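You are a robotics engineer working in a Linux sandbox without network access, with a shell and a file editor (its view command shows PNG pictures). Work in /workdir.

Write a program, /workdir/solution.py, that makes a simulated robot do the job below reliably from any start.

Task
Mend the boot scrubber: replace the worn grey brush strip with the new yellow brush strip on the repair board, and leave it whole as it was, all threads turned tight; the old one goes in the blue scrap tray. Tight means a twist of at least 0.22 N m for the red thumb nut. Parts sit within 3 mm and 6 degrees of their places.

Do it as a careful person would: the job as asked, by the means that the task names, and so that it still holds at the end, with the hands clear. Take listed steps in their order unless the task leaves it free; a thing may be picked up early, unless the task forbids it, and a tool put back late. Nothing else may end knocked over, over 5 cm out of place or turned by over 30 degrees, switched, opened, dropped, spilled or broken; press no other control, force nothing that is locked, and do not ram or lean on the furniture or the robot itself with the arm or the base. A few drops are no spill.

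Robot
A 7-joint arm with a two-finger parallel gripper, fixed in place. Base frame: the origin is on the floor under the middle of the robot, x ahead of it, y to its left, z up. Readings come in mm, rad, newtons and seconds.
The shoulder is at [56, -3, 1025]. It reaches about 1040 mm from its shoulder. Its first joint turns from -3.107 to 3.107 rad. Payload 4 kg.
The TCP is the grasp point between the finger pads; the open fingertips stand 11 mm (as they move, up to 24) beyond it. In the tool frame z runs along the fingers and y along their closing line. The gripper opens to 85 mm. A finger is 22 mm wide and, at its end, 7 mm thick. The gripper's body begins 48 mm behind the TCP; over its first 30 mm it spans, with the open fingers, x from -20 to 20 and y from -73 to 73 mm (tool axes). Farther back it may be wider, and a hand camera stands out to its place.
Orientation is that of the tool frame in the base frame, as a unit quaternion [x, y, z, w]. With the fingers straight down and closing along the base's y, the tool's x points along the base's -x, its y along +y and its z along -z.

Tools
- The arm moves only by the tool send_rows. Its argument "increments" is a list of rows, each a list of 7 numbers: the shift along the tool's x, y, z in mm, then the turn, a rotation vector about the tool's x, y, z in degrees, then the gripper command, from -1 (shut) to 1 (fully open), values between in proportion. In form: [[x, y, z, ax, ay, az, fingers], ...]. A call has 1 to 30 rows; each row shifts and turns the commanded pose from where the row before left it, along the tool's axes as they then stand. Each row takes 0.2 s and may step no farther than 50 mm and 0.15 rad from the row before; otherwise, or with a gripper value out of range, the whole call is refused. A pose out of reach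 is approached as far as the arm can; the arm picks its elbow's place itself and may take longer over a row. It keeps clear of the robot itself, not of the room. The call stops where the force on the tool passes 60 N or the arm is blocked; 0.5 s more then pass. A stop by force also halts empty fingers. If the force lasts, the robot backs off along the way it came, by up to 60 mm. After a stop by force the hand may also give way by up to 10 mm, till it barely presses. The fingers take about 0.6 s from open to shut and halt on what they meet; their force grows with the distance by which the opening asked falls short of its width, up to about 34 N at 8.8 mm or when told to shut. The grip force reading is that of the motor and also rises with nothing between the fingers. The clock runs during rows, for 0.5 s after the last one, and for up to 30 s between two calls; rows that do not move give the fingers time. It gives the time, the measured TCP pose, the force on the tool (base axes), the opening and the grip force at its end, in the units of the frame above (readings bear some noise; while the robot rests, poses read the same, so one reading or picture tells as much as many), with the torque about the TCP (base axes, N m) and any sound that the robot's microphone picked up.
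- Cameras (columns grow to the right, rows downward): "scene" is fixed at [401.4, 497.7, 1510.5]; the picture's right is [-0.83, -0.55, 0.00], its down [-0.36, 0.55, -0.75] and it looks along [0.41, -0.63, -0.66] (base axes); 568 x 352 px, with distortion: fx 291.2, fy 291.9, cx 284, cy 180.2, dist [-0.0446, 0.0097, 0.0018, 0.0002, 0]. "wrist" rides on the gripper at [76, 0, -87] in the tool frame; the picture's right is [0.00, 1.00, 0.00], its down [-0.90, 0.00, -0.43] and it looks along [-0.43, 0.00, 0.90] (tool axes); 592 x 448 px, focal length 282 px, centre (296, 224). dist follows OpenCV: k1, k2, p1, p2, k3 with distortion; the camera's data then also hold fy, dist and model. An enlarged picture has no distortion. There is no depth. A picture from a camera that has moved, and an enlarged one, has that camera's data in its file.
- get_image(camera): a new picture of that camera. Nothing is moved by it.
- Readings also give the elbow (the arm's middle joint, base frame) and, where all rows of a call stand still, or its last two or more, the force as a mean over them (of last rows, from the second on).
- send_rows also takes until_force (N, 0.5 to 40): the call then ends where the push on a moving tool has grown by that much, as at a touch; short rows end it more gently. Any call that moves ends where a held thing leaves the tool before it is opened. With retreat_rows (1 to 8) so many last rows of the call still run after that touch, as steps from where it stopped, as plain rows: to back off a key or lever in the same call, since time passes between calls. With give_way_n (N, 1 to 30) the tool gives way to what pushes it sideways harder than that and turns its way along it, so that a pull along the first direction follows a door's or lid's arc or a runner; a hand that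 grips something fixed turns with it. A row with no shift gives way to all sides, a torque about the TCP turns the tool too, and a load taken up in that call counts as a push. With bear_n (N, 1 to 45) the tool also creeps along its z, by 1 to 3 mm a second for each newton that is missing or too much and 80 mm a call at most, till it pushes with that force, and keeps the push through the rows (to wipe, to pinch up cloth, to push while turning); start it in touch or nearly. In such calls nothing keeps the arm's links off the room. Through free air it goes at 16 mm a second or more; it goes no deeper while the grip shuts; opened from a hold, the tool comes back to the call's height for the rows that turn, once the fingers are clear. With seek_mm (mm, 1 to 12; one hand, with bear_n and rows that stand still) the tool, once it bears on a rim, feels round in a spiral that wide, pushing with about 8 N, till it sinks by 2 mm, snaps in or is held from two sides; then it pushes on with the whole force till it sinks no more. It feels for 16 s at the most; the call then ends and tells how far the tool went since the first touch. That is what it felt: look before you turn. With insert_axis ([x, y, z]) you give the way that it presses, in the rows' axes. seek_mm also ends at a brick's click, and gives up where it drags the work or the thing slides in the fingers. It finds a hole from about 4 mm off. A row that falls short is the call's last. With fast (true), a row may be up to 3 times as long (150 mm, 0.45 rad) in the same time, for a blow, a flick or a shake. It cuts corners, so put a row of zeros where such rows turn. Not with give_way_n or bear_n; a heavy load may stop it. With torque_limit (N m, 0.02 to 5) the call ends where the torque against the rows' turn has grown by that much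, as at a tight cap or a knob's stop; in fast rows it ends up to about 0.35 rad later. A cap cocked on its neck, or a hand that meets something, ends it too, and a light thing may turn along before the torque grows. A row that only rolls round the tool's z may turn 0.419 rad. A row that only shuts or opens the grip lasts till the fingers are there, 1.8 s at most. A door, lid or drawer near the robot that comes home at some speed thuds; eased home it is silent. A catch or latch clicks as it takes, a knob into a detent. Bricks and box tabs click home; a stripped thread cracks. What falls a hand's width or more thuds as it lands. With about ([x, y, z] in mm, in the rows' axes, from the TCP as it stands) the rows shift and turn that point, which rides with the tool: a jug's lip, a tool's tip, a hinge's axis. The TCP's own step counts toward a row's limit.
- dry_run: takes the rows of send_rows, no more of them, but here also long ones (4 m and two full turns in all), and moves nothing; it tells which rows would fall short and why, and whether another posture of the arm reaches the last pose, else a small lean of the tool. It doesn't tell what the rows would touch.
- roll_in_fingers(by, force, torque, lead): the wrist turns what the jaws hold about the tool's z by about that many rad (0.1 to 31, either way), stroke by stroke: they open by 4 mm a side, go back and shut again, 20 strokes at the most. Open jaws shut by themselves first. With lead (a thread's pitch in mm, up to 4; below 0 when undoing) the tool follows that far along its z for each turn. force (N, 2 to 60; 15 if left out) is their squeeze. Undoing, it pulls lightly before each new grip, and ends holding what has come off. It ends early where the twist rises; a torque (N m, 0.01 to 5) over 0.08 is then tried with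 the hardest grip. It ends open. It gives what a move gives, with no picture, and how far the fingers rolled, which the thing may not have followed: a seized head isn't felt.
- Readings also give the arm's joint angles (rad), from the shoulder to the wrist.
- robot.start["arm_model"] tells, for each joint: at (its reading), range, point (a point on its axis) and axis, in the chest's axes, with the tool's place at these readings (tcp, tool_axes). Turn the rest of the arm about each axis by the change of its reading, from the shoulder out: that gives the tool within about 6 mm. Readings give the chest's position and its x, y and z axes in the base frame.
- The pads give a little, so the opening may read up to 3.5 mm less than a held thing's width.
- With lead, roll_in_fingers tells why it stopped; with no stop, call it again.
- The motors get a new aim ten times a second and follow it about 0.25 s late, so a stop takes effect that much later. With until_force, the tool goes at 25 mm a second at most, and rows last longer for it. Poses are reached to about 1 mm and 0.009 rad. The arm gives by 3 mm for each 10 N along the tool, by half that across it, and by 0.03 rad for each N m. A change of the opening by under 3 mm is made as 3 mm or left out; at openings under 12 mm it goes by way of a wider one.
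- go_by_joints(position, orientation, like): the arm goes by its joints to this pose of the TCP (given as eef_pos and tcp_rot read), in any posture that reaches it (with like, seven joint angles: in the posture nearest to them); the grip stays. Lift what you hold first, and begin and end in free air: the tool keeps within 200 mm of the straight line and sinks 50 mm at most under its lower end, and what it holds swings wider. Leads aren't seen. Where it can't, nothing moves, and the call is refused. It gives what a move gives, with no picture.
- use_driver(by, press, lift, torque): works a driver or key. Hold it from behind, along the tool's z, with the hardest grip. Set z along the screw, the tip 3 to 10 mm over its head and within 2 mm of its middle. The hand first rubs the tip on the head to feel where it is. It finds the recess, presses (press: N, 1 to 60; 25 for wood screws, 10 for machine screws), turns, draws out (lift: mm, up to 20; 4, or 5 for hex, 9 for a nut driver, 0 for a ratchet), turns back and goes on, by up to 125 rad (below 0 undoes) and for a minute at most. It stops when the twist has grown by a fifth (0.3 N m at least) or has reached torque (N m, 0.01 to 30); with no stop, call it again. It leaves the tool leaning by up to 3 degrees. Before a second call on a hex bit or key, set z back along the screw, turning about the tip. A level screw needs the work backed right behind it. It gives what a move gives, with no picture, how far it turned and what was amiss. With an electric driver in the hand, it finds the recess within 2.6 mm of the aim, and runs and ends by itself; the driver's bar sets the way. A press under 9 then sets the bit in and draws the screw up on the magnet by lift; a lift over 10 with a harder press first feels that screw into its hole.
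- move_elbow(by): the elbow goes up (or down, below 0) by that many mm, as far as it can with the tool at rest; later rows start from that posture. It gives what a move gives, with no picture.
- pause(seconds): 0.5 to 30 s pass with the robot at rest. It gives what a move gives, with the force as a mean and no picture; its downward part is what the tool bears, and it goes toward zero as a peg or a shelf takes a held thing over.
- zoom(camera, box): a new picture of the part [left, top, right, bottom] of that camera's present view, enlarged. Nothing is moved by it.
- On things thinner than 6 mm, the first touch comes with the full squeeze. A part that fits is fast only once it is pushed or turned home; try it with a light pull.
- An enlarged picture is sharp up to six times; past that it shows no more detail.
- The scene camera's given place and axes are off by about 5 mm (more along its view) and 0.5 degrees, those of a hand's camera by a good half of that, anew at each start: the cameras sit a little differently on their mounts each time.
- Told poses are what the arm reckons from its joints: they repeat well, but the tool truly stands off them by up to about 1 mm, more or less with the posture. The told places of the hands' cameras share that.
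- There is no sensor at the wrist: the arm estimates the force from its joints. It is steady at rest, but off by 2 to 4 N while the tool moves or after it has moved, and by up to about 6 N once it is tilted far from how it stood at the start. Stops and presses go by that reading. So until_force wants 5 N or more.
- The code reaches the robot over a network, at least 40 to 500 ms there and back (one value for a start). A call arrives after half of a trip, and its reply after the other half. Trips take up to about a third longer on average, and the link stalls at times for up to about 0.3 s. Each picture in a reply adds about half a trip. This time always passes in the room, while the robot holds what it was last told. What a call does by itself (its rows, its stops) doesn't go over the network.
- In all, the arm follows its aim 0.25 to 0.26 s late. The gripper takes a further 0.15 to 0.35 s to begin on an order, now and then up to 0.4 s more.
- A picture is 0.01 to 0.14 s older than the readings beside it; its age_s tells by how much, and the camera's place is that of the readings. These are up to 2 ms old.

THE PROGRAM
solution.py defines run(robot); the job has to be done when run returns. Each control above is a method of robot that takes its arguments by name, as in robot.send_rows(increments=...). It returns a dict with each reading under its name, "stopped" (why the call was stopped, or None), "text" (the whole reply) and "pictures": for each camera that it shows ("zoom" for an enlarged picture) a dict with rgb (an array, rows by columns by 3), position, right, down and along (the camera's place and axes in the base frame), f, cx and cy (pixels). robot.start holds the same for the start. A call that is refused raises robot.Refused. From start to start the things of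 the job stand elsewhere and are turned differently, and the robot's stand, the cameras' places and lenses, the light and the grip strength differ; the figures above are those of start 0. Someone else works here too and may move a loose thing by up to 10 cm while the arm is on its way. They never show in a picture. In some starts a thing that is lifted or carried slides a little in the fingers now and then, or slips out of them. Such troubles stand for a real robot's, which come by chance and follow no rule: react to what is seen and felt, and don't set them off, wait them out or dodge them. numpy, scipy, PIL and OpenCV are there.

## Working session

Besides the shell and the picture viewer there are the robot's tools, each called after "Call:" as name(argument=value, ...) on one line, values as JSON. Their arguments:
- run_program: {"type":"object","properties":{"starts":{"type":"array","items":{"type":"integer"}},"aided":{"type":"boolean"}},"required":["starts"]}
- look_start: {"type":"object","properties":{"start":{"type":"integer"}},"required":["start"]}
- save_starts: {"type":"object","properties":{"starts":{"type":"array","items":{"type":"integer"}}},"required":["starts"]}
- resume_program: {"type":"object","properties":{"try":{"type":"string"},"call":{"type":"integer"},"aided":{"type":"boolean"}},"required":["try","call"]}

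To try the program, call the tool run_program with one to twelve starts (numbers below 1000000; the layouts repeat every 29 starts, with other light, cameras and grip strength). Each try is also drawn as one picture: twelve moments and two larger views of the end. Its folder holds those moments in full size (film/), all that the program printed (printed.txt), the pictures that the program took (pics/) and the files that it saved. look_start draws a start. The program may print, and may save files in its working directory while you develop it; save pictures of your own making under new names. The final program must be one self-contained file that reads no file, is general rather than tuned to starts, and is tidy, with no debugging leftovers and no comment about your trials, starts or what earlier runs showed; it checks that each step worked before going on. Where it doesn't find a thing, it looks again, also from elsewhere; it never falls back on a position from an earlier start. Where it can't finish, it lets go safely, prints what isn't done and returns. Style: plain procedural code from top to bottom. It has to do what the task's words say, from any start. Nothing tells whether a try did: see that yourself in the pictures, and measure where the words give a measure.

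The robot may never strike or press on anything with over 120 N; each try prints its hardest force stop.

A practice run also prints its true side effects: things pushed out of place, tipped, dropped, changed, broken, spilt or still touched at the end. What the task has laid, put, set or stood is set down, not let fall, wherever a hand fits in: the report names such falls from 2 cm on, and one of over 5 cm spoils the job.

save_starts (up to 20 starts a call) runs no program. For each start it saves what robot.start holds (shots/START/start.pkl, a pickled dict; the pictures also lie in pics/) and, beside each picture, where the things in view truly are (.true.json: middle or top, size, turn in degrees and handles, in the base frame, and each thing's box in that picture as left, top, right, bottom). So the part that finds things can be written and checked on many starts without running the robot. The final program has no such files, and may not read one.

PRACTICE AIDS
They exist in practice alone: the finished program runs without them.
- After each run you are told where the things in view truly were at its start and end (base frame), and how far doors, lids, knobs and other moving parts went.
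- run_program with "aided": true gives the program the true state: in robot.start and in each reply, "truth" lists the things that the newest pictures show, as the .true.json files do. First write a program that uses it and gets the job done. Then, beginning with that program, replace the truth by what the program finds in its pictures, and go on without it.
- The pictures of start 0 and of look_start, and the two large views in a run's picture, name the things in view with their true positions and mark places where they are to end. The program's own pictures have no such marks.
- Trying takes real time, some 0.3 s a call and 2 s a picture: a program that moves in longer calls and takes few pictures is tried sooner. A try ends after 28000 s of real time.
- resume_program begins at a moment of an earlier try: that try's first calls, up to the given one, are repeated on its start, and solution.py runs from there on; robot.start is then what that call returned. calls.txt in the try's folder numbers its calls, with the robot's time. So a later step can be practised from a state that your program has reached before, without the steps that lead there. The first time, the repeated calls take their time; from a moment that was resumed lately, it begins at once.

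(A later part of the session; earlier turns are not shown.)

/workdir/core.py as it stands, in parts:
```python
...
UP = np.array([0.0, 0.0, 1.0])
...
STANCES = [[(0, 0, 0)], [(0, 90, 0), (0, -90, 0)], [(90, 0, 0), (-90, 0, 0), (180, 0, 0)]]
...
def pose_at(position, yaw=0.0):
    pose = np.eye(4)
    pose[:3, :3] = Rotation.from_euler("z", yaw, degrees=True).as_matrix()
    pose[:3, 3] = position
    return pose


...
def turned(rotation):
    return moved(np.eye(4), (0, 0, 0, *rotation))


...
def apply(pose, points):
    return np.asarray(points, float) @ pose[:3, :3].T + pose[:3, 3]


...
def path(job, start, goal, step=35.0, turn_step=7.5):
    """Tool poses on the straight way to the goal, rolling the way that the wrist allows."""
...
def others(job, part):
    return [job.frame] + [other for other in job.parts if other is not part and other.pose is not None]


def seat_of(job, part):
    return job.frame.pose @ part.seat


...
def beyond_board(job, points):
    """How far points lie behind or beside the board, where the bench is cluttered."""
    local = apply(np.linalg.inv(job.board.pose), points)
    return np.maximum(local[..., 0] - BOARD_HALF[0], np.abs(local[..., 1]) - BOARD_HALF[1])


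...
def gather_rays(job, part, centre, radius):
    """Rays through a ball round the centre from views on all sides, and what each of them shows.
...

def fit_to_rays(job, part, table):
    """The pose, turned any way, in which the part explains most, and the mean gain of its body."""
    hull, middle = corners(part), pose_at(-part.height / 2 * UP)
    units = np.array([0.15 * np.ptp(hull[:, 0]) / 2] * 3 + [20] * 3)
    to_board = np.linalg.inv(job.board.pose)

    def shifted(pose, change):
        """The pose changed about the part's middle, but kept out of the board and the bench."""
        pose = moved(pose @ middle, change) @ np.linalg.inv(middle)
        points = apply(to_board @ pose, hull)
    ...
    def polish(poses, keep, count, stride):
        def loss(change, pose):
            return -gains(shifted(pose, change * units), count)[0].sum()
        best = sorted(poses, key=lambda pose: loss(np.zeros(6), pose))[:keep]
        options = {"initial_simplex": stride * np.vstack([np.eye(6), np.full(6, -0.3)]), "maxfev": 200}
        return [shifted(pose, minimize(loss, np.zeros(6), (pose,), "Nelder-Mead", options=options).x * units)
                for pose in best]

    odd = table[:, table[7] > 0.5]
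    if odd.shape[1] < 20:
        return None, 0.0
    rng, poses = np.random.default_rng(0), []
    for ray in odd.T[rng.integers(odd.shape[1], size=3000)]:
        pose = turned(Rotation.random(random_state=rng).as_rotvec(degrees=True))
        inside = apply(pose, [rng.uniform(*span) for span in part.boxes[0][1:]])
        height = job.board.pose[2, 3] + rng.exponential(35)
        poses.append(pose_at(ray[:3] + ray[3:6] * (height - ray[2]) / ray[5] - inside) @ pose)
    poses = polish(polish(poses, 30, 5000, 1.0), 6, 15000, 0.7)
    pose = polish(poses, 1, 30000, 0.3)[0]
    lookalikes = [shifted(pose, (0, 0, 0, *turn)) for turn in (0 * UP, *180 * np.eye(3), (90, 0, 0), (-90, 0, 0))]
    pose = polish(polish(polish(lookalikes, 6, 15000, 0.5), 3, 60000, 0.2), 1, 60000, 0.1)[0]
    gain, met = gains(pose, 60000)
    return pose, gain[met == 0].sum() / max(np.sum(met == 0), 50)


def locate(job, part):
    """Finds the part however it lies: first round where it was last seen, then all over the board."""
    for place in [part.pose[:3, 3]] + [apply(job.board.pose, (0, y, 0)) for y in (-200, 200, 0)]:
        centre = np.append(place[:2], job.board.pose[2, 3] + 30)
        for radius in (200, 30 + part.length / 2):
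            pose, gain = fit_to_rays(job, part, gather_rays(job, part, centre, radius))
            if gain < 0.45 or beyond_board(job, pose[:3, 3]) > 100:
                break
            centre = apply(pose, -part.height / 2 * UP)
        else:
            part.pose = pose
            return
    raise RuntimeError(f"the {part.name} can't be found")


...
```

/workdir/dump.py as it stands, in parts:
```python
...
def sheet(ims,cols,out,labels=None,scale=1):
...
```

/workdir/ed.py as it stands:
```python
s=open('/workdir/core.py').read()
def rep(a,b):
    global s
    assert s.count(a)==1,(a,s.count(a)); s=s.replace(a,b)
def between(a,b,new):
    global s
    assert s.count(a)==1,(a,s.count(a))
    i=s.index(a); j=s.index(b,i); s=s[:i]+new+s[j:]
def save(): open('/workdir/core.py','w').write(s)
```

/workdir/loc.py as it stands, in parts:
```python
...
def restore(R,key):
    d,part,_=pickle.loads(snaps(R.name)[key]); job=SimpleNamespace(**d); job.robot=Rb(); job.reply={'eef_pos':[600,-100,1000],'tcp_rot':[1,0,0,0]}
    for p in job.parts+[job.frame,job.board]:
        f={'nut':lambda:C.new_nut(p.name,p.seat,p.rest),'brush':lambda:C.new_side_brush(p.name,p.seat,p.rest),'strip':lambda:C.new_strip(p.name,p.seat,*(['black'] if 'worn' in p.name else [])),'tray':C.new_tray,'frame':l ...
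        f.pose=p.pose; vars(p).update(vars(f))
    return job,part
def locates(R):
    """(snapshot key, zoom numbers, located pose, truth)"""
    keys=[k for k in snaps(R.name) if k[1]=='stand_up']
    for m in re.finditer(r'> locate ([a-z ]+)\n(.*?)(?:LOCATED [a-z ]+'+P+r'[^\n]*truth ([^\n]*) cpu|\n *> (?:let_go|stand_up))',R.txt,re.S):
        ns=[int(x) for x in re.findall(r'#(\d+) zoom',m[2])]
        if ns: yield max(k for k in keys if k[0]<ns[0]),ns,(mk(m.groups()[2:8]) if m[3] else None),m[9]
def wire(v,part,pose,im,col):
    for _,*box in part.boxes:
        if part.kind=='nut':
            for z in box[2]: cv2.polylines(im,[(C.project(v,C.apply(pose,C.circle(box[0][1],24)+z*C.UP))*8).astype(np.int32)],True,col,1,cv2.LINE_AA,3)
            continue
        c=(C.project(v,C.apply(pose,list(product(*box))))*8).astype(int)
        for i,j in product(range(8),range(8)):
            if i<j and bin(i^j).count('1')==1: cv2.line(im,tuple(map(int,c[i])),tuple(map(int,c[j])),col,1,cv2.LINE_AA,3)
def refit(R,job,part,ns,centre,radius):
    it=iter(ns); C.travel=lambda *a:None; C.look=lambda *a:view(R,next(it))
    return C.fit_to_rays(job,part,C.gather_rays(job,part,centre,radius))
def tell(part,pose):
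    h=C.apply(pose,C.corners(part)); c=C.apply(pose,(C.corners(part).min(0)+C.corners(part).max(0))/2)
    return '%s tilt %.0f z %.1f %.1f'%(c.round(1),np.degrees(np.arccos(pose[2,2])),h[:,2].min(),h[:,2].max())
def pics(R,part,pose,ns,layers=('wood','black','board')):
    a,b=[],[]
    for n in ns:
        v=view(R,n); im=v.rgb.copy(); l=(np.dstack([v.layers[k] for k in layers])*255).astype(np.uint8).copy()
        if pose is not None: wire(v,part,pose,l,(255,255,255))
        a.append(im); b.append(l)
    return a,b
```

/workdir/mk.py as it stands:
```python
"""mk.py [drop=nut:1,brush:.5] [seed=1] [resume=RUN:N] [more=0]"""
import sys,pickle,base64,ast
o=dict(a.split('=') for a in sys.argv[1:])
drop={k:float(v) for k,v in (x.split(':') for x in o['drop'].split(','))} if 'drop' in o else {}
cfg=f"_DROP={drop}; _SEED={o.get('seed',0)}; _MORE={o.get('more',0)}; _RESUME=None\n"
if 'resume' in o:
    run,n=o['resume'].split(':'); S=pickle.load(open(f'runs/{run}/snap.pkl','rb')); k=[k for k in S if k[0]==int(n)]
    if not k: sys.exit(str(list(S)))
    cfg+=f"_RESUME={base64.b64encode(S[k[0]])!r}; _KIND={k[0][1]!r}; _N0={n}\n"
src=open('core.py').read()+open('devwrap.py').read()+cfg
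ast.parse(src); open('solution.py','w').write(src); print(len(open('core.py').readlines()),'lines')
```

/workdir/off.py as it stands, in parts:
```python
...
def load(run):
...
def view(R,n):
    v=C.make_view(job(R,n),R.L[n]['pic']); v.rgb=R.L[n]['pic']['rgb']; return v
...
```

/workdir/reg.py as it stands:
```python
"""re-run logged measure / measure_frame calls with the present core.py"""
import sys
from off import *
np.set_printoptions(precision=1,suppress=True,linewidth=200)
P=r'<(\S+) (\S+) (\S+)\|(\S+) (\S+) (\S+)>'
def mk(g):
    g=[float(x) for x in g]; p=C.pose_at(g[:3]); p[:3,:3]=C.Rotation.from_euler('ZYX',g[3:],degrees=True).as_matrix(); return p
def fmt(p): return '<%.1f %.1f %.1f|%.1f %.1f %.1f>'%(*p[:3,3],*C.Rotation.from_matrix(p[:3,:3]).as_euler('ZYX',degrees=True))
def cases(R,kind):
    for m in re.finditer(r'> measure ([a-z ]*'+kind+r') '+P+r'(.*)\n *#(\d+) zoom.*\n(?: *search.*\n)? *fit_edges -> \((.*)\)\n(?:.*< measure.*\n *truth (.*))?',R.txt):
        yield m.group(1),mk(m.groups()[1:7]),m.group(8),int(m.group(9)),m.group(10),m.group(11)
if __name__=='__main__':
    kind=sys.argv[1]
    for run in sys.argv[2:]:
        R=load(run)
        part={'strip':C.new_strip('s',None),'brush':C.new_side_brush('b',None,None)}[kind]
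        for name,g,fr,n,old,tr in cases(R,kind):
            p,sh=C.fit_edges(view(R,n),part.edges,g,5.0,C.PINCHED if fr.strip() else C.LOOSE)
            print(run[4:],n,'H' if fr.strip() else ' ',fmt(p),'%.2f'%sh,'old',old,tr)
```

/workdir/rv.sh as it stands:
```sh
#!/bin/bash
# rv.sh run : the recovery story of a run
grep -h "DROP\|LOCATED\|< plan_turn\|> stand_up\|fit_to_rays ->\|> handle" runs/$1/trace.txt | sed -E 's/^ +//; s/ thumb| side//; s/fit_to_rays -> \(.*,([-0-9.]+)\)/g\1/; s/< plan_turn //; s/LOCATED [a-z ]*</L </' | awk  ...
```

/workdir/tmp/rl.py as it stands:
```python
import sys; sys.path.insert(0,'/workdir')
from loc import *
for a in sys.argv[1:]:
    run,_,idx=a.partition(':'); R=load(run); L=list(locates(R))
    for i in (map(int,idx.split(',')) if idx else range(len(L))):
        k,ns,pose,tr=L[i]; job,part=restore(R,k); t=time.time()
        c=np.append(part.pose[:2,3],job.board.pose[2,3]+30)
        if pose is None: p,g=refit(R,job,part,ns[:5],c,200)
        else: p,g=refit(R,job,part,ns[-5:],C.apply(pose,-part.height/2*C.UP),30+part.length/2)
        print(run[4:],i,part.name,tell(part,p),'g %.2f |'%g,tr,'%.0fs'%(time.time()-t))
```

```bash
cd /workdir && cat > tmp/w.py <<'E'
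import sys; sys.path.insert(0,'/workdir')
from loc import *
R=load('025_start0'); L=list(locates(R))
for k,ns,pose,tr in L: print(k,ns,tr)
k,ns,pose,tr=L[0]; job,part=restore(R,k)
c=np.append(part.pose[:2,3],job.board.pose[2,3]+30)
p,g=refit(R,job,part,ns[:5],c,200); print(tell(part,p),g)
a,b=pics(R,part,p,ns[:5])
for n,im in zip(ns,b):
    for o in C.others(job,part): wire(view(R,n),o,o.pose,im,(0,200,255))
sheet(a[:3]+b[:3],3,'tmp/s.png',ns[:3]*2,1)
E
python3 tmp/w.py
```

```text
(224, 'stand_up') [227, 229, 231, 233, 235, 237, 239, 241, 243, 245] [623.0, -190.0, 785.0] 0 [767.0, 804.0]
(289, 'stand_up') [292, 294, 296, 298, 300, 302, 304, 306, 308, 310] [623.0, -189.0, 786.0] 0 [767.0, 806.0]
(380, 'stand_up') [383, 385, 387, 389, 391, 393, 395, 397, 399, 401] [611.0, -488.0, 784.0] 90 [759.0, 810.0]
(477, 'stand_up') [479, 481, 483, 485, 487, 489, 491, 493, 495, 497] [611.0, -488.0, 784.0] 90 [759.0, 810.0]
(589, 'stand_up') [591, 593, 595, 597, 599, 601, 603, 605, 607, 609] [611.0, -488.0, 784.0] 90 [759.0, 810.0]
(695, 'stand_up') [697, 699, 701, 703, 705, 707, 709, 711, 713, 715] [611.0, -488.0, 784.0] 90 [759.0, 810.0]
(797, 'stand_up') [799, 801, 803, 805, 807, 809, 811, 813, 815, 817] [611.0, -488.0, 784.0] 90 [759.0, 810.0]
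(849, 'stand_up') [851, 853, 855, 857, 859, 861, 863, 865, 867, 869] [611.0, -488.0, 784.0] 90 [759.0, 810.0]
(939, 'stand_up') [941, 943, 945, 947, 949, 951, 953, 955, 957, 959, 961, 963, 965, 967, 969] [611.0, -488.0, 784.0] 90 [759.0, 810.0]
[ 623.2 -190.5  789. ] tilt 1 z 768.2 809.1 0.7687036974676724
```

View /workdir/tmp/s.png

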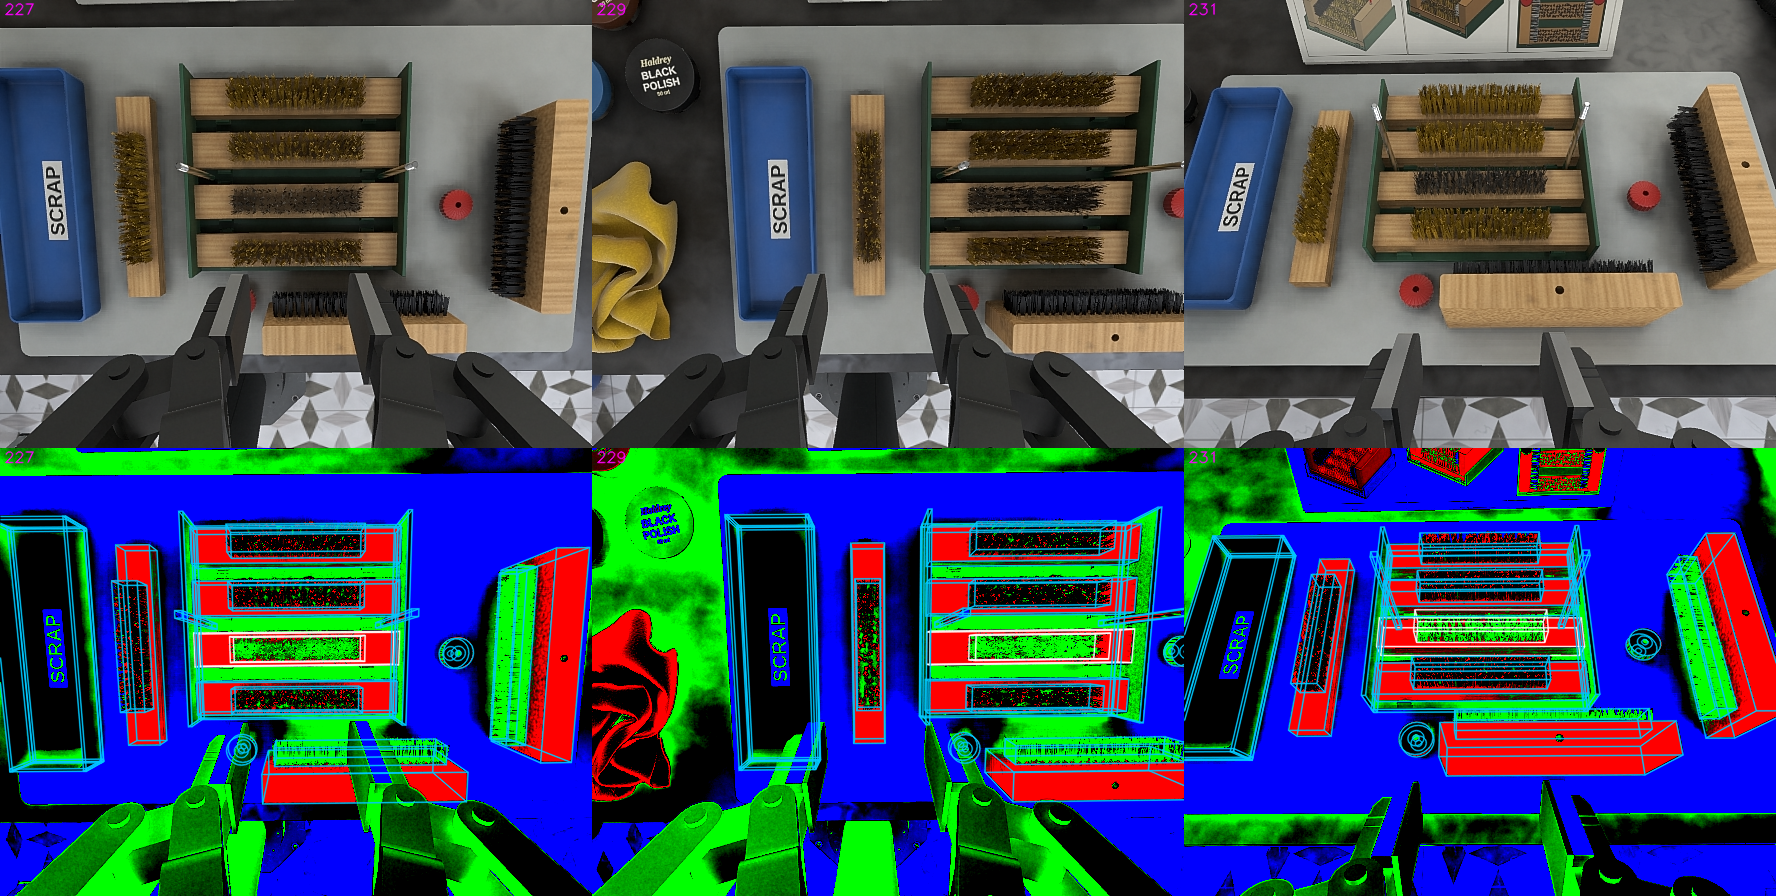

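```bash
cd /workdir && time python3 tmp/rl.py 025_start0:0,1,2 025_start12; cat > tmp/w.py <<'E'
import sys; sys.path.insert(0,'/workdir')
from loc import *
R=load('025_start0'); L=list(locates(R))
k,ns,pose,tr=L[0]; job,part=restore(R,k)
print(tell(part,pose))
p,g=refit(R,job,part,ns[5:],C.apply(pose,-part.height/2*C.UP),140); print(tell(part,p),g)
E
python3 tmp/w.py
```

```text
start0 0 worn strip [ 537.6 -242.5  779.7] tilt 62 z 749.8 803.2 g 0.36 | [623.0, -190.0, 785.0] 0 [767.0, 804.0] 4s
start0 1 new strip [ 623.  -189.4  788.7] tilt 1 z 769.4 807.9 g 0.77 | [623.0, -189.0, 786.0] 0 [767.0, 806.0] 5s
start0 2 right side brush [ 611.3 -487.5  784.1] tilt 89 z 758.6 809.4 g 0.94 | [611.0, -488.0, 784.0] 90 [759.0, 810.0] 5s
start12 0 left thumb nut [414.5 189.9 763.8] tilt 168 z 752.0 773.8 g 0.58 | None 5s
[ 625.4 -186.4  787.8] tilt 13 z 760.9 811.9
[ 537.6 -242.5  779.7] tilt 62 z 749.8 803.2 0.3624326104987158
real	0m22.733s
user	0m23.200s
sys	0m0.302s
```

```bash
cd /workdir && cat > tmp/e.py <<'E'
import sys; sys.path.insert(0,'/workdir')
import ed
ed.rep('def fit_to_rays(job, part, table):\n    """The pose, turned any way, in which the part explains most, and the mean gain of its body."""',
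 'def fit_to_rays(job, part, table, hints):\n    """The pose, hinted at or turned any way, in which the part explains most, and its body\'s mean gain."""')
ed.between('    rng, poses = np.random.default_rng(0), []','    pose = polish(poses, 1, 30000, 0.3)[0]','''    rng, poses, stances = np.random.default_rng(0), [], sum(STANCES, [])
    for count, ray in enumerate(odd.T[rng.integers(odd.shape[1], size=6000)]):
        stance = stances[count // 2 % len(stances)] if count % 2 else rng.uniform(-180, 180, 3)
        pose = pose_at(0, rng.uniform(0, 360)) @ turned(stance)
        inside = apply(pose, [rng.uniform(*span) for span in part.boxes[0][1:]])
        height = job.board.pose[2, 3] + rng.exponential(35)
        poses.append(pose_at(ray[:3] + ray[3:6] * (height - ray[2]) / ray[5] - inside) @ pose)
    poses = polish(polish(poses, 40, 5000, 1.0) + hints, 6, 15000, 0.7)
''')
ed.rep('''        centre = np.append(place[:2], job.board.pose[2, 3] + 30)
        for radius in (200, 30 + part.length / 2):
            pose, gain = fit_to_rays(job, part, gather_rays(job, part, centre, radius))
            if gain < 0.45 or beyond_board(job, pose[:3, 3]) > 100:
                break
            centre = apply(pose, -part.height / 2 * UP)
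''','''        centre = np.append(place[:2], job.board.pose[2, 3] + 30)
        hints = [part.pose] + ([] if part.seat is None else [seat_of(job, part)])
        for radius in (200, 30 + part.length / 2):
            pose, gain = fit_to_rays(job, part, gather_rays(job, part, centre, radius), hints)
            if gain < 0.45 or beyond_board(job, pose[:3, 3]) > 100:
                break
            centre, hints = apply(pose, -part.height / 2 * UP), [pose]
''')
ed.save()
E
python3 tmp/e.py; sed -i 's/def refit(R,job,part,ns,centre,radius):/def refit(R,job,part,ns,centre,radius,hints=[]):/; s/C.gather_rays(job,part,centre,radius))/C.gather_rays(job,part,centre,radius),hints)/' loc.py
cat > tmp/rl.py <<'E'
import sys; sys.path.insert(0,'/workdir')
from loc import *
for a in sys.argv[1:]:
    run,_,idx=a.partition(':'); R=load(run); L=list(locates(R))
    for i in (map(int,idx.split(',')) if idx else range(len(L))):
        k,ns,pose,tr=L[i]; job,part=restore(R,k); t=time.time()
        c=np.append(part.pose[:2,3],job.board.pose[2,3]+30)
        p,g=refit(R,job,part,ns[:5] if pose is None else ns[-10:-5],c,200); s='1st %s g %.2f'%(tell(part,p),g) if p is not None else 'none'
        if pose is not None: p,g=refit(R,job,part,ns[-5:],C.apply(pose,-part.height/2*C.UP),30+part.length/2,[p] if p is not None else [])
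        print(run[4:],i,part.name,s,'2nd',tell(part,p),'g %.2f |'%g,tr,'%.0fs'%(time.time()-t))
E
(python3 tmp/rl.py 025_start0:0,1,2 025_start12 025_start9:2,3,5 > tmp/a.txt &  python3 tmp/rl.py 025_start26:0,1,2,3,4,5 025_start9:18,19 > tmp/b.txt; wait); cat tmp/a.txt tmp/b.txt
```

```text
start0 0 worn strip 1st [ 623.4 -190.4  788.6] tilt 1 z 768.1 808.6 g 0.77 2nd [ 623.2 -189.7  789. ] tilt 1 z 769.3 808.5 g 0.76 | [623.0, -190.0, 785.0] 0 [767.0, 804.0] 10s
start0 1 new strip 1st [ 623.3 -189.3  788.4] tilt 1 z 768.3 808.2 g 0.76 2nd [ 623.1 -189.3  788.3] tilt 1 z 768.6 807.7 g 0.77 | [623.0, -189.0, 786.0] 0 [767.0, 806.0] 13s
start0 2 right side brush 1st [ 611.6 -487.4  783.9] tilt 89 z 758.4 809.2 g 0.94 2nd [ 611.4 -487.5  784. ] tilt 89 z 758.4 809.4 g 0.94 | [611.0, -488.0, 784.0] 90 [759.0, 810.0] 14s
start12 0 left thumb nut 1st [414.1 190.4 763.1] tilt 167 z 750.9 773.2 g 0.58 2nd [414.1 190.4 763.1] tilt 167 z 750.9 773.2 g 0.58 | None 8s
start9 2 right side brush 1st [ 637.  -399.   784.6] tilt 89 z 758.4 810.4 g 0.93 2nd [ 637.5 -398.9  784.2] tilt 89 z 758.4 809.7 g 0.97 | [638.0, -399.0, 784.0] 90 [759.0, 810.0] 11s
start9 3 right side brush 1st [ 491.1 -259.   858.4] tilt 90 z 758.4 958.6 g 0.83 2nd [ 490.8 -259.   858.5] tilt 90 z 758.4 958.7 g 0.83 | [491.0, -260.0, 859.0] 90 [759.0, 959.0] 10s
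start9 5 right side brush 1st [ 561.  -507.3  779.2] tilt 51 z 751.0 823.1 g 0.63 2nd [ 560.3 -507.2  779.5] tilt 51 z 751.2 823.3 g 0.63 | [560.0, -507.0, 777.0] 49 [734.0, 820.0] 10s
start26 0 left thumb nut 1st [589.2  40.7 866.7] tilt 7 z 857.3 877.1 g 0.95 2nd [588.6  41.1 865.5] tilt 3 z 856.7 874.8 g 0.93 | [588.0, 41.0, 865.0] 0 [857.0, 874.0] 23s
start26 1 left thumb nut none 2nd [ 509.1 -279.8  767.3] tilt 1 z 758.6 775.9 g 0.92 | [508.0, -280.0, 767.0] 0 [759.0, 776.0] 15s
start26 2 left side brush 1st [ 568.8 -117.4  822.7] tilt 103 z 769.9 883.2 g 0.74 2nd [ 568.7 -117.8  822.5] tilt 76 z 770.8 884.0 g 0.76 | [568.0, -119.0, 822.0] 75 [760.0, 884.0] 12s
start26 3 left side brush 1st [497.5 -50.  858.7] tilt 90 z 758.6 958.8 g 0.83 2nd [497.4 -50.1 858.7] tilt 90 z 758.6 958.8 g 0.82 | [497.0, -50.0, 859.0] 90 [759.0, 959.0] 10s
start26 4 left side brush 1st [510.3 -99.1 797.4] tilt 177 z 758.6 835.1 g 0.96 2nd [507.5 -99.1 796. ] tilt 2 z 759.8 832.9 g 0.96 | [508.0, -100.0, 795.0] 0 [759.0, 831.0] 11s
start26 5 worn strip 1st [606.4 -15.5 799.6] tilt 136 z 766.2 843.1 g 0.93 2nd [606.1 -15.2 800. ] tilt 134 z 766.8 843.5 g 0.94 | [607.0, -16.0, 800.0] 131 [756.0, 844.0] 10s
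start9 18 new strip 1st [538.5  71.6 779.5] tilt 4 z 759.0 799.5 g 0.86 2nd [538.8  71.5 779.2] tilt 3 z 759.4 798.9 g 0.90 | [539.0, 71.0, 778.0] 0 [759.0, 798.0] 9s
start9 19 new strip 1st [655.6  45.  779.1] tilt 1 z 759.2 798.8 g 0.88 2nd [656.   45.1 779. ] tilt 1 z 759.7 798.2 g 0.90 | [656.0, 44.0, 778.0] 0 [759.0, 798.0] 9s
```

```bash
cd /workdir && python3 mk.py
```

```text
1409 lines
```

Call:
run_program(starts=[3,4,17,23], aided=true)

```text
start 3: the program ran to its end; ended at 1065 s after 537 calls; force stops 0; side effects: none; picture: runs/026_start3/film.png
truly, at the start (base frame, mm): yellow brush strip middle [569.0, -40.0, 786.0], turned -90.0 degrees; yellow brush strip middle [604.0, 111.0, 778.0], turned -178.0 degrees; yellow brush strip middle [677.0, -40.0, 786.0], turned -90.0 degrees; yellow brush strip middle [731.0, -40.0, 786.0], turned -90.0 degrees; black side brush middle [650.0, 44.0, 821.0], turned -90.0 degrees; black side brush middle [650.0, -125.0, 821.0], turned 90.0 degrees; red thumb nut middle [650.0, 55.0, 865.0], turned -90.0 degrees; red thumb nut middle [650.0, -135.0, 865.0], turned -90.0 degrees; worn grey brush strip middle [623.0, -40.0, 785.0], turned -90.0 degrees; scrap tray top [625.0, 238.0, 763.0], turned -90.0 degrees; blue scrap tray middle [625.0, 238.0, 774.0], turned -90.0 degrees; yellow duster middle [548.0, 429.0, 767.0], its own corners [[456.0, 463.0, 751.0], [459.0, 380.0, 759.0], [640.0, 427.0, 751.0], [559.0, 534.0, 751.0]], 28% lying open
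truly, at the end (base frame, mm): yellow brush strip middle [568.0, -41.0, 786.0], turned -90.0 degrees; yellow brush strip middle [623.0, -41.0, 786.0], turned 90.0 degrees; yellow brush strip middle [677.0, -41.0, 786.0], turned -90.0 degrees; yellow brush strip middle [731.0, -41.0, 786.0], turned -90.0 degrees; black side brush middle [650.0, 43.0, 821.0], turned -90.0 degrees; black side brush middle [650.0, -125.0, 821.0], turned 90.0 degrees; red thumb nut middle [650.0, 54.0, 865.0], turned 110.0 degrees; red thumb nut middle [650.0, -136.0, 865.0], turned -128.0 degrees; worn grey brush strip middle [626.0, 238.0, 781.0], turned 0.0 degrees; scrap tray top [625.0, 237.0, 763.0], turned -90.0 degrees; boot scrubber frame middle [650.0, -41.0, 813.0], turned -90.0 degrees; repair board middle [625.0, -41.0, 754.0], turned -90.0 degrees; blue scrap tray middle [625.0, 237.0, 774.0], turned -90.0 degrees
Trying again: the right side brush slipped out of the fingers.
The scrubber is mended.
calls 537 time 1065.1

start 4: the program ran to its end; ended at 1138 s after 616 calls; force stops 0; side effects: none; picture: runs/026_start4/film.png
truly, at the start (base frame, mm): yellow brush strip middle [619.0, -190.0, 786.0], turned -90.0 degrees; yellow brush strip middle [596.0, -2.0, 778.0], turned -6.0 degrees; yellow brush strip middle [727.0, -190.0, 786.0], turned -90.0 degrees; yellow brush strip middle [781.0, -190.0, 786.0], turned -90.0 degrees; black side brush middle [700.0, -106.0, 821.0], turned -90.0 degrees; black side brush middle [700.0, -275.0, 821.0], turned 90.0 degrees; red thumb nut middle [700.0, -95.0, 865.0], turned -90.0 degrees; red thumb nut middle [700.0, -285.0, 865.0], turned -90.0 degrees; worn grey brush strip middle [673.0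, -190.0, 785.0], turned -90.0 degrees; scrap tray top [675.0, 88.0, 763.0], turned -90.0 degrees; repair board middle [675.0, -190.0, 754.0], turned -90.0 degrees; boot scrubber frame middle [700.0, -190.0, 813.0], turned -90.0 degrees
truly, at the end (base frame, mm): yellow brush strip middle [620.0, -190.0, 786.0], turned -90.0 degrees; yellow brush strip middle [674.0, -190.0, 786.0], turned -90.0 degrees; yellow brush strip middle [728.0, -190.0, 786.0], turned -90.0 degrees; yellow brush strip middle [782.0, -190.0, 786.0], turned -90.0 degrees; black side brush middle [701.0, -105.0, 821.0], turned -90.0 degrees; black side brush middle [701.0, -275.0, 821.0], turned 90.0 degrees; red thumb nut middle [701.0, -95.0, 865.0], turned -116.0 degrees; red thumb nut middle [700.0, -285.0, 865.0], turned 125.0 degrees; worn grey brush strip middle [676.0, 88.0, 781.0], turned 0.0 degrees; scrap tray top [675.0, 88.0, 763.0], turned -90.0 degrees; boot scrubber frame middle [701.0, -190.0, 813.0], turned -90.0 degrees; repair board middle [675.0, -190.0, 754.0], turned -90.0 degrees; blue scrap tray middle [675.0, 88.0, 774.0], turned -90.0 degrees
Trying again: the right side brush slipped out of the fingers.
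The scrubber is mended.
calls 616 time 1137.7

start 17: the program ran to its end; ended at 4398 s after 6827 calls; force stops 0; side effects: none; picture: runs/026_start17/film.png
truly, at the start (base frame, mm): yellow brush strip middle [669.0, -90.0, 786.0], turned -90.0 degrees; yellow brush strip middle [725.0, 85.0, 778.0], turned 0.0 degrees; yellow brush strip middle [777.0, -90.0, 786.0], turned -90.0 degrees; yellow brush strip middle [831.0, -90.0, 786.0], turned -90.0 degrees; black side brush middle [750.0, -5.0, 821.0], turned -90.0 degrees; black side brush middle [750.0, -175.0, 821.0], turned 90.0 degrees; red thumb nut middle [750.0, 5.0, 865.0], turned -90.0 degrees; red thumb nut middle [750.0, -185.0, 865.0], turned -90.0 degrees; worn grey brush strip middle [723.0, -90.0, 785.0], turned -90.0 degrees; scrap tray top [725.0, 188.0, 763.0], turned -90.0 degrees
truly, at the end (base frame, mm): yellow brush strip middle [668.0, -91.0, 786.0], turned -90.0 degrees; yellow brush strip middle [723.0, -91.0, 786.0], turned -90.0 degrees; yellow brush strip middle [777.0, -91.0, 786.0], turned -90.0 degrees; yellow brush strip middle [831.0, -91.0, 786.0], turned -90.0 degrees; black side brush middle [757.0, -2.0, 840.0], turned -48.0 degrees; black side brush middle [702.0, -324.0, 795.0], turned 90.0 degrees; red thumb nut middle [607.0, 35.0, 767.0], turned 166.0 degrees; red thumb nut middle [722.0, -270.0, 767.0], turned -159.0 degrees; worn grey brush strip middle [727.0, 187.0, 781.0], turned 0.0 degrees; scrap tray top [725.0, 188.0, 763.0], turned -90.0 degrees; boot scrubber frame middle [750.0, -90.0, 813.0], turned -90.0 degrees; repair board middle [725.0, -90.0, 754.0], turned -90.0 degrees; blue scrap tray middle [725.0, 188.0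, 774.0], turned -90.0 degrees
Trying again: the right thumb nut slipped out of the fingers.
Trying again: the left side brush slipped out of the fingers.
Trying again: the fingers can't get round the left side brush.
Trying again: the fingers can't get round the left side brush.
Trying again: the fingers can't get round the left side brush.
Trying again: the fingers can't get round the left side brush.
Trying again: the left side brush isn't standing anywhere in sight.
Trying again: the fingers can't get round the left side brush.
Trying again: the fingers can't get round the left side brush.
Stopped: the left side brush couldn't be put in its place. Not done: put back the side brushes; screw on and tighten the thumb nuts; check the scrubber.
calls 6827 time 4397.5

start 23: the program ran to its end; ended at 1212 s after 703 calls; force stops 0; side effects: none; picture: runs/026_start23/film.png
truly, at the start (base frame, mm): yellow brush strip middle [519.0, -140.0, 786.0], turned -90.0 degrees; yellow brush strip middle [499.0, 55.0, 778.0], turned -5.0 degrees; yellow brush strip middle [627.0, -140.0, 786.0], turned -90.0 degrees; yellow brush strip middle [681.0, -140.0, 786.0], turned -90.0 degrees; black side brush middle [600.0, -56.0, 821.0], turned -90.0 degrees; black side brush middle [600.0, -225.0, 821.0], turned 90.0 degrees; red thumb nut middle [600.0, -45.0, 865.0], turned -90.0 degrees; red thumb nut middle [600.0, -235.0, 865.0], turned -90.0 degrees; worn grey brush strip middle [573.0, -140.0, 785.0], turned -90.0 degrees; scrap tray top [575.0, 138.0, 763.0], turned -90.0 degrees; blue scrap tray middle [575.0, 138.0, 774.0], turned -90.0 degrees; yellow duster middle [498.0, 329.0, 767.0], its own corners [[406.0, 363.0, 751.0], [408.0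, 280.0, 759.0], [590.0, 327.0, 751.0], [509.0, 434.0, 751.0]], 28% lying open
truly, at the end (base frame, mm): yellow brush strip middle [519.0, -140.0, 786.0], turned -90.0 degrees; yellow brush strip middle [573.0, -140.0, 786.0], turned -90.0 degrees; yellow brush strip middle [627.0, -140.0, 786.0], turned -90.0 degrees; yellow brush strip middle [681.0, -140.0, 786.0], turned -90.0 degrees; black side brush middle [600.0, -55.0, 821.0], turned -90.0 degrees; black side brush middle [600.0, -225.0, 821.0], turned 90.0 degrees; red thumb nut middle [600.0, -45.0, 865.0], turned -131.0 degrees; red thumb nut middle [600.0, -235.0, 865.0], turned 99.0 degrees; worn grey brush strip middle [575.0, 137.0, 781.0], turned 0.0 degrees; scrap tray top [575.0, 138.0, 763.0], turned -90.0 degrees; boot scrubber frame middle [600.0, -140.0, 813.0], turned -90.0 degrees; repair board middle [575.0, -140.0, 754.0], turned -90.0 degrees; blue scrap tray middle [575.0, 138.0, 774.0], turned -90.0 degrees
Trying again: the right side brush slipped out of the fingers.
solution.py:1444: UserWarning: Gimbal lock detected. Setting third angle to zero since it is not possible to uniquely determine all angles.
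  elif r is not None: _w('<', f.__name__, _fmt(r))
solution.py:1431: UserWarning: Gimbal lock detected. Setting third angle to zero since it is not possible to uniquely determine all angles.
  head = f.__name__ + ' ' + ' '.join(x for x in map(_fmt, a) if x)
Trying again: the right side brush slipped out of the fingers.
Trying again: the right thumb nut slipped out of the fingers.
The scrubber is mended.
calls 703 time 1211.7
```

```bash
cd /workdir; for r in 3 4 23 17; do echo == $r; ./rv.sh 026_start$r 1 40 | grep -v "^> handle.*put\|^> handle.*screw"; done
```

```text
== 3

g0.57 g0.60
L <650.6 -136.0 858.2|-0.4 0.2 6.2> c [ 650.6 -122.1  823.5] tilt 6 z 784.6 860.2 | truth [650.0, -125.0, 821.0] 0 [785.0, 857.0] cpu 10

== 4

g0.78 g0.78
L <673.9 -189.8 788.4|-90.2 -0.3 0.1> c [ 673.9 -189.8  789.4] tilt 0 z 769.9 808.8 | truth [674.0, -190.0, 786.0] 0 [767.0, 806.0] cpu 9
g0.77 g0.77
L <673.4 -188.9 788.0|89.6 0.9 0.4> c [ 673.5 -188.9  789. ] tilt 1 z 768.1 809.2 | truth [673.0, -190.0, 786.0] 0 [767.0, 806.0] cpu 9
g0.96 g0.97
L <662.4 -434.4 832.6|0.3 -0.2 -0.5> c [ 662.5 -424.7  796.6] tilt 0 z 760.3 833.0 | truth [662.0, -425.0, 795.0] 0 [759.0, 831.0] cpu 10

== 23

g0.98 g0.99
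L <561.4 -388.3 795.4|179.3 -0.4 -89.7> c [ 561.8 -352.4  785.2] tilt 90 z 759.6 811.1 | truth [562.0, -352.0, 784.0] 90 [759.0, 810.0] cpu 9
way w72 tool <558.0 -352.2 799.2|-0.4 -44.6 -0.5> lean 45 -> <562.6 24.9 859.4|-0.1 -90.0 0.0> lean 45 cost -6.9 g0.71 g0.72
L <634.0 27.0 858.8|38.4 89.6 38.2> c [598.   36.8 858.7] tilt 90 z 758.4 958.9 | truth [598.0, 37.0, 859.0] 90 [759.0, 959.0] cpu 10
way w72 tool <598.0 22.9 862.6|-89.5 45.2 0.4> lean 45 -> <457.2 -320.0 859.4|-0.1 90.0 0.0> lean 45 cost -6.9 g0.79 g0.85
L <455.6 -321.2 858.5|22.9 89.9 22.7> c [ 419.6 -311.3  858.5] tilt 90 z 758.4 958.5 | truth [420.0, -310.0, 859.0] 90 [759.0, 959.0] cpu 10
way w30 tool <460.1 -321.2 869.4|0.2 34.9 0.0> lean 35 -> <562.1 -415.1 831.4|-0.1 0.0 0.0> lean 55 cost -5.3
g0.94 g0.96
L <640.2 -413.4 831.6|-1.6 -0.1 -0.5> c [ 640.5 -403.7  795.5] tilt 0 z 759.3 831.8 | truth [641.0, -403.0, 795.0] 0 [759.0, 831.0] cpu 10
g0.95 g0.92
L <577.9 -321.1 775.6|-165.9 -1.6 -0.1> c [ 577.7 -321.1  767.1] tilt 2 z 758.4 776.1 | truth [578.0, -321.0, 767.0] 0 [759.0, 776.0] cpu 14

== 17

g0.96 g0.92
L <737.2 -254.4 776.6|77.9 0.1 1.5> c [ 737.  -254.4  768.1] tilt 2 z 759.4 777.1 | truth [737.0, -254.0, 767.0] 0 [759.0, 776.0] cpu 14
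g0.70 g0.69
L <748.5 3.9 881.3|-137.8 -0.2 -0.0> c [755.1  -3.5 845.3] tilt 0 z 808.9 881.7 | truth [757.0, -2.0, 840.0] 2 [801.0, 880.0] cpu 9
g0.62 g0.61
L <748.1 3.2 811.4|41.9 2.3 179.5> c [755.6  -3.  847.5] tilt 178 z 807.2 887.5 | truth [757.0, -2.0, 840.0] 2 [801.0, 880.0] cpu 9
g0.58 g0.57
L <747.3 1.5 813.9|42.1 1.7 178.8> c [754.3  -4.6 850.1] tilt 178 z 810.5 889.2 | truth [757.0, -2.0, 840.0] 2 [801.0, 880.0] cpu 9
g0.59 g0.59
L <745.7 2.3 885.1|-137.3 2.4 0.5> c [753.8  -4.3 849.2] tilt 2 z 808.8 889.4 | truth [757.0, -2.0, 840.0] 2 [801.0, 880.0] cpu 9
g0.57 g0.52
L <723.9 -14.2 898.3|-131.3 29.4 -1.2> c [742.6  -6.9 866.7] tilt 29 z 786.2 947.6 | truth [757.0, -2.0, 840.0] 2 [801.0, 880.0] cpu 8
g0.00 g0.30 g0.64 g0.65
L <748.6 4.7 882.2|-138.1 -3.2 0.2> c [753.9  -4.1 846.3] tilt 3 z 804.7 887.7 | truth [757.0, -2.0, 840.0] 2 [801.0, 880.0] cpu 16
g0.47 g0.66
L <750.9 5.0 877.8|-137.9 -1.8 -0.5> c [756.6  -2.9 841.7] tilt 2 z 802.6 881.0 | truth [757.0, -2.0, 840.0] 2 [801.0, 880.0] cpu 8
```

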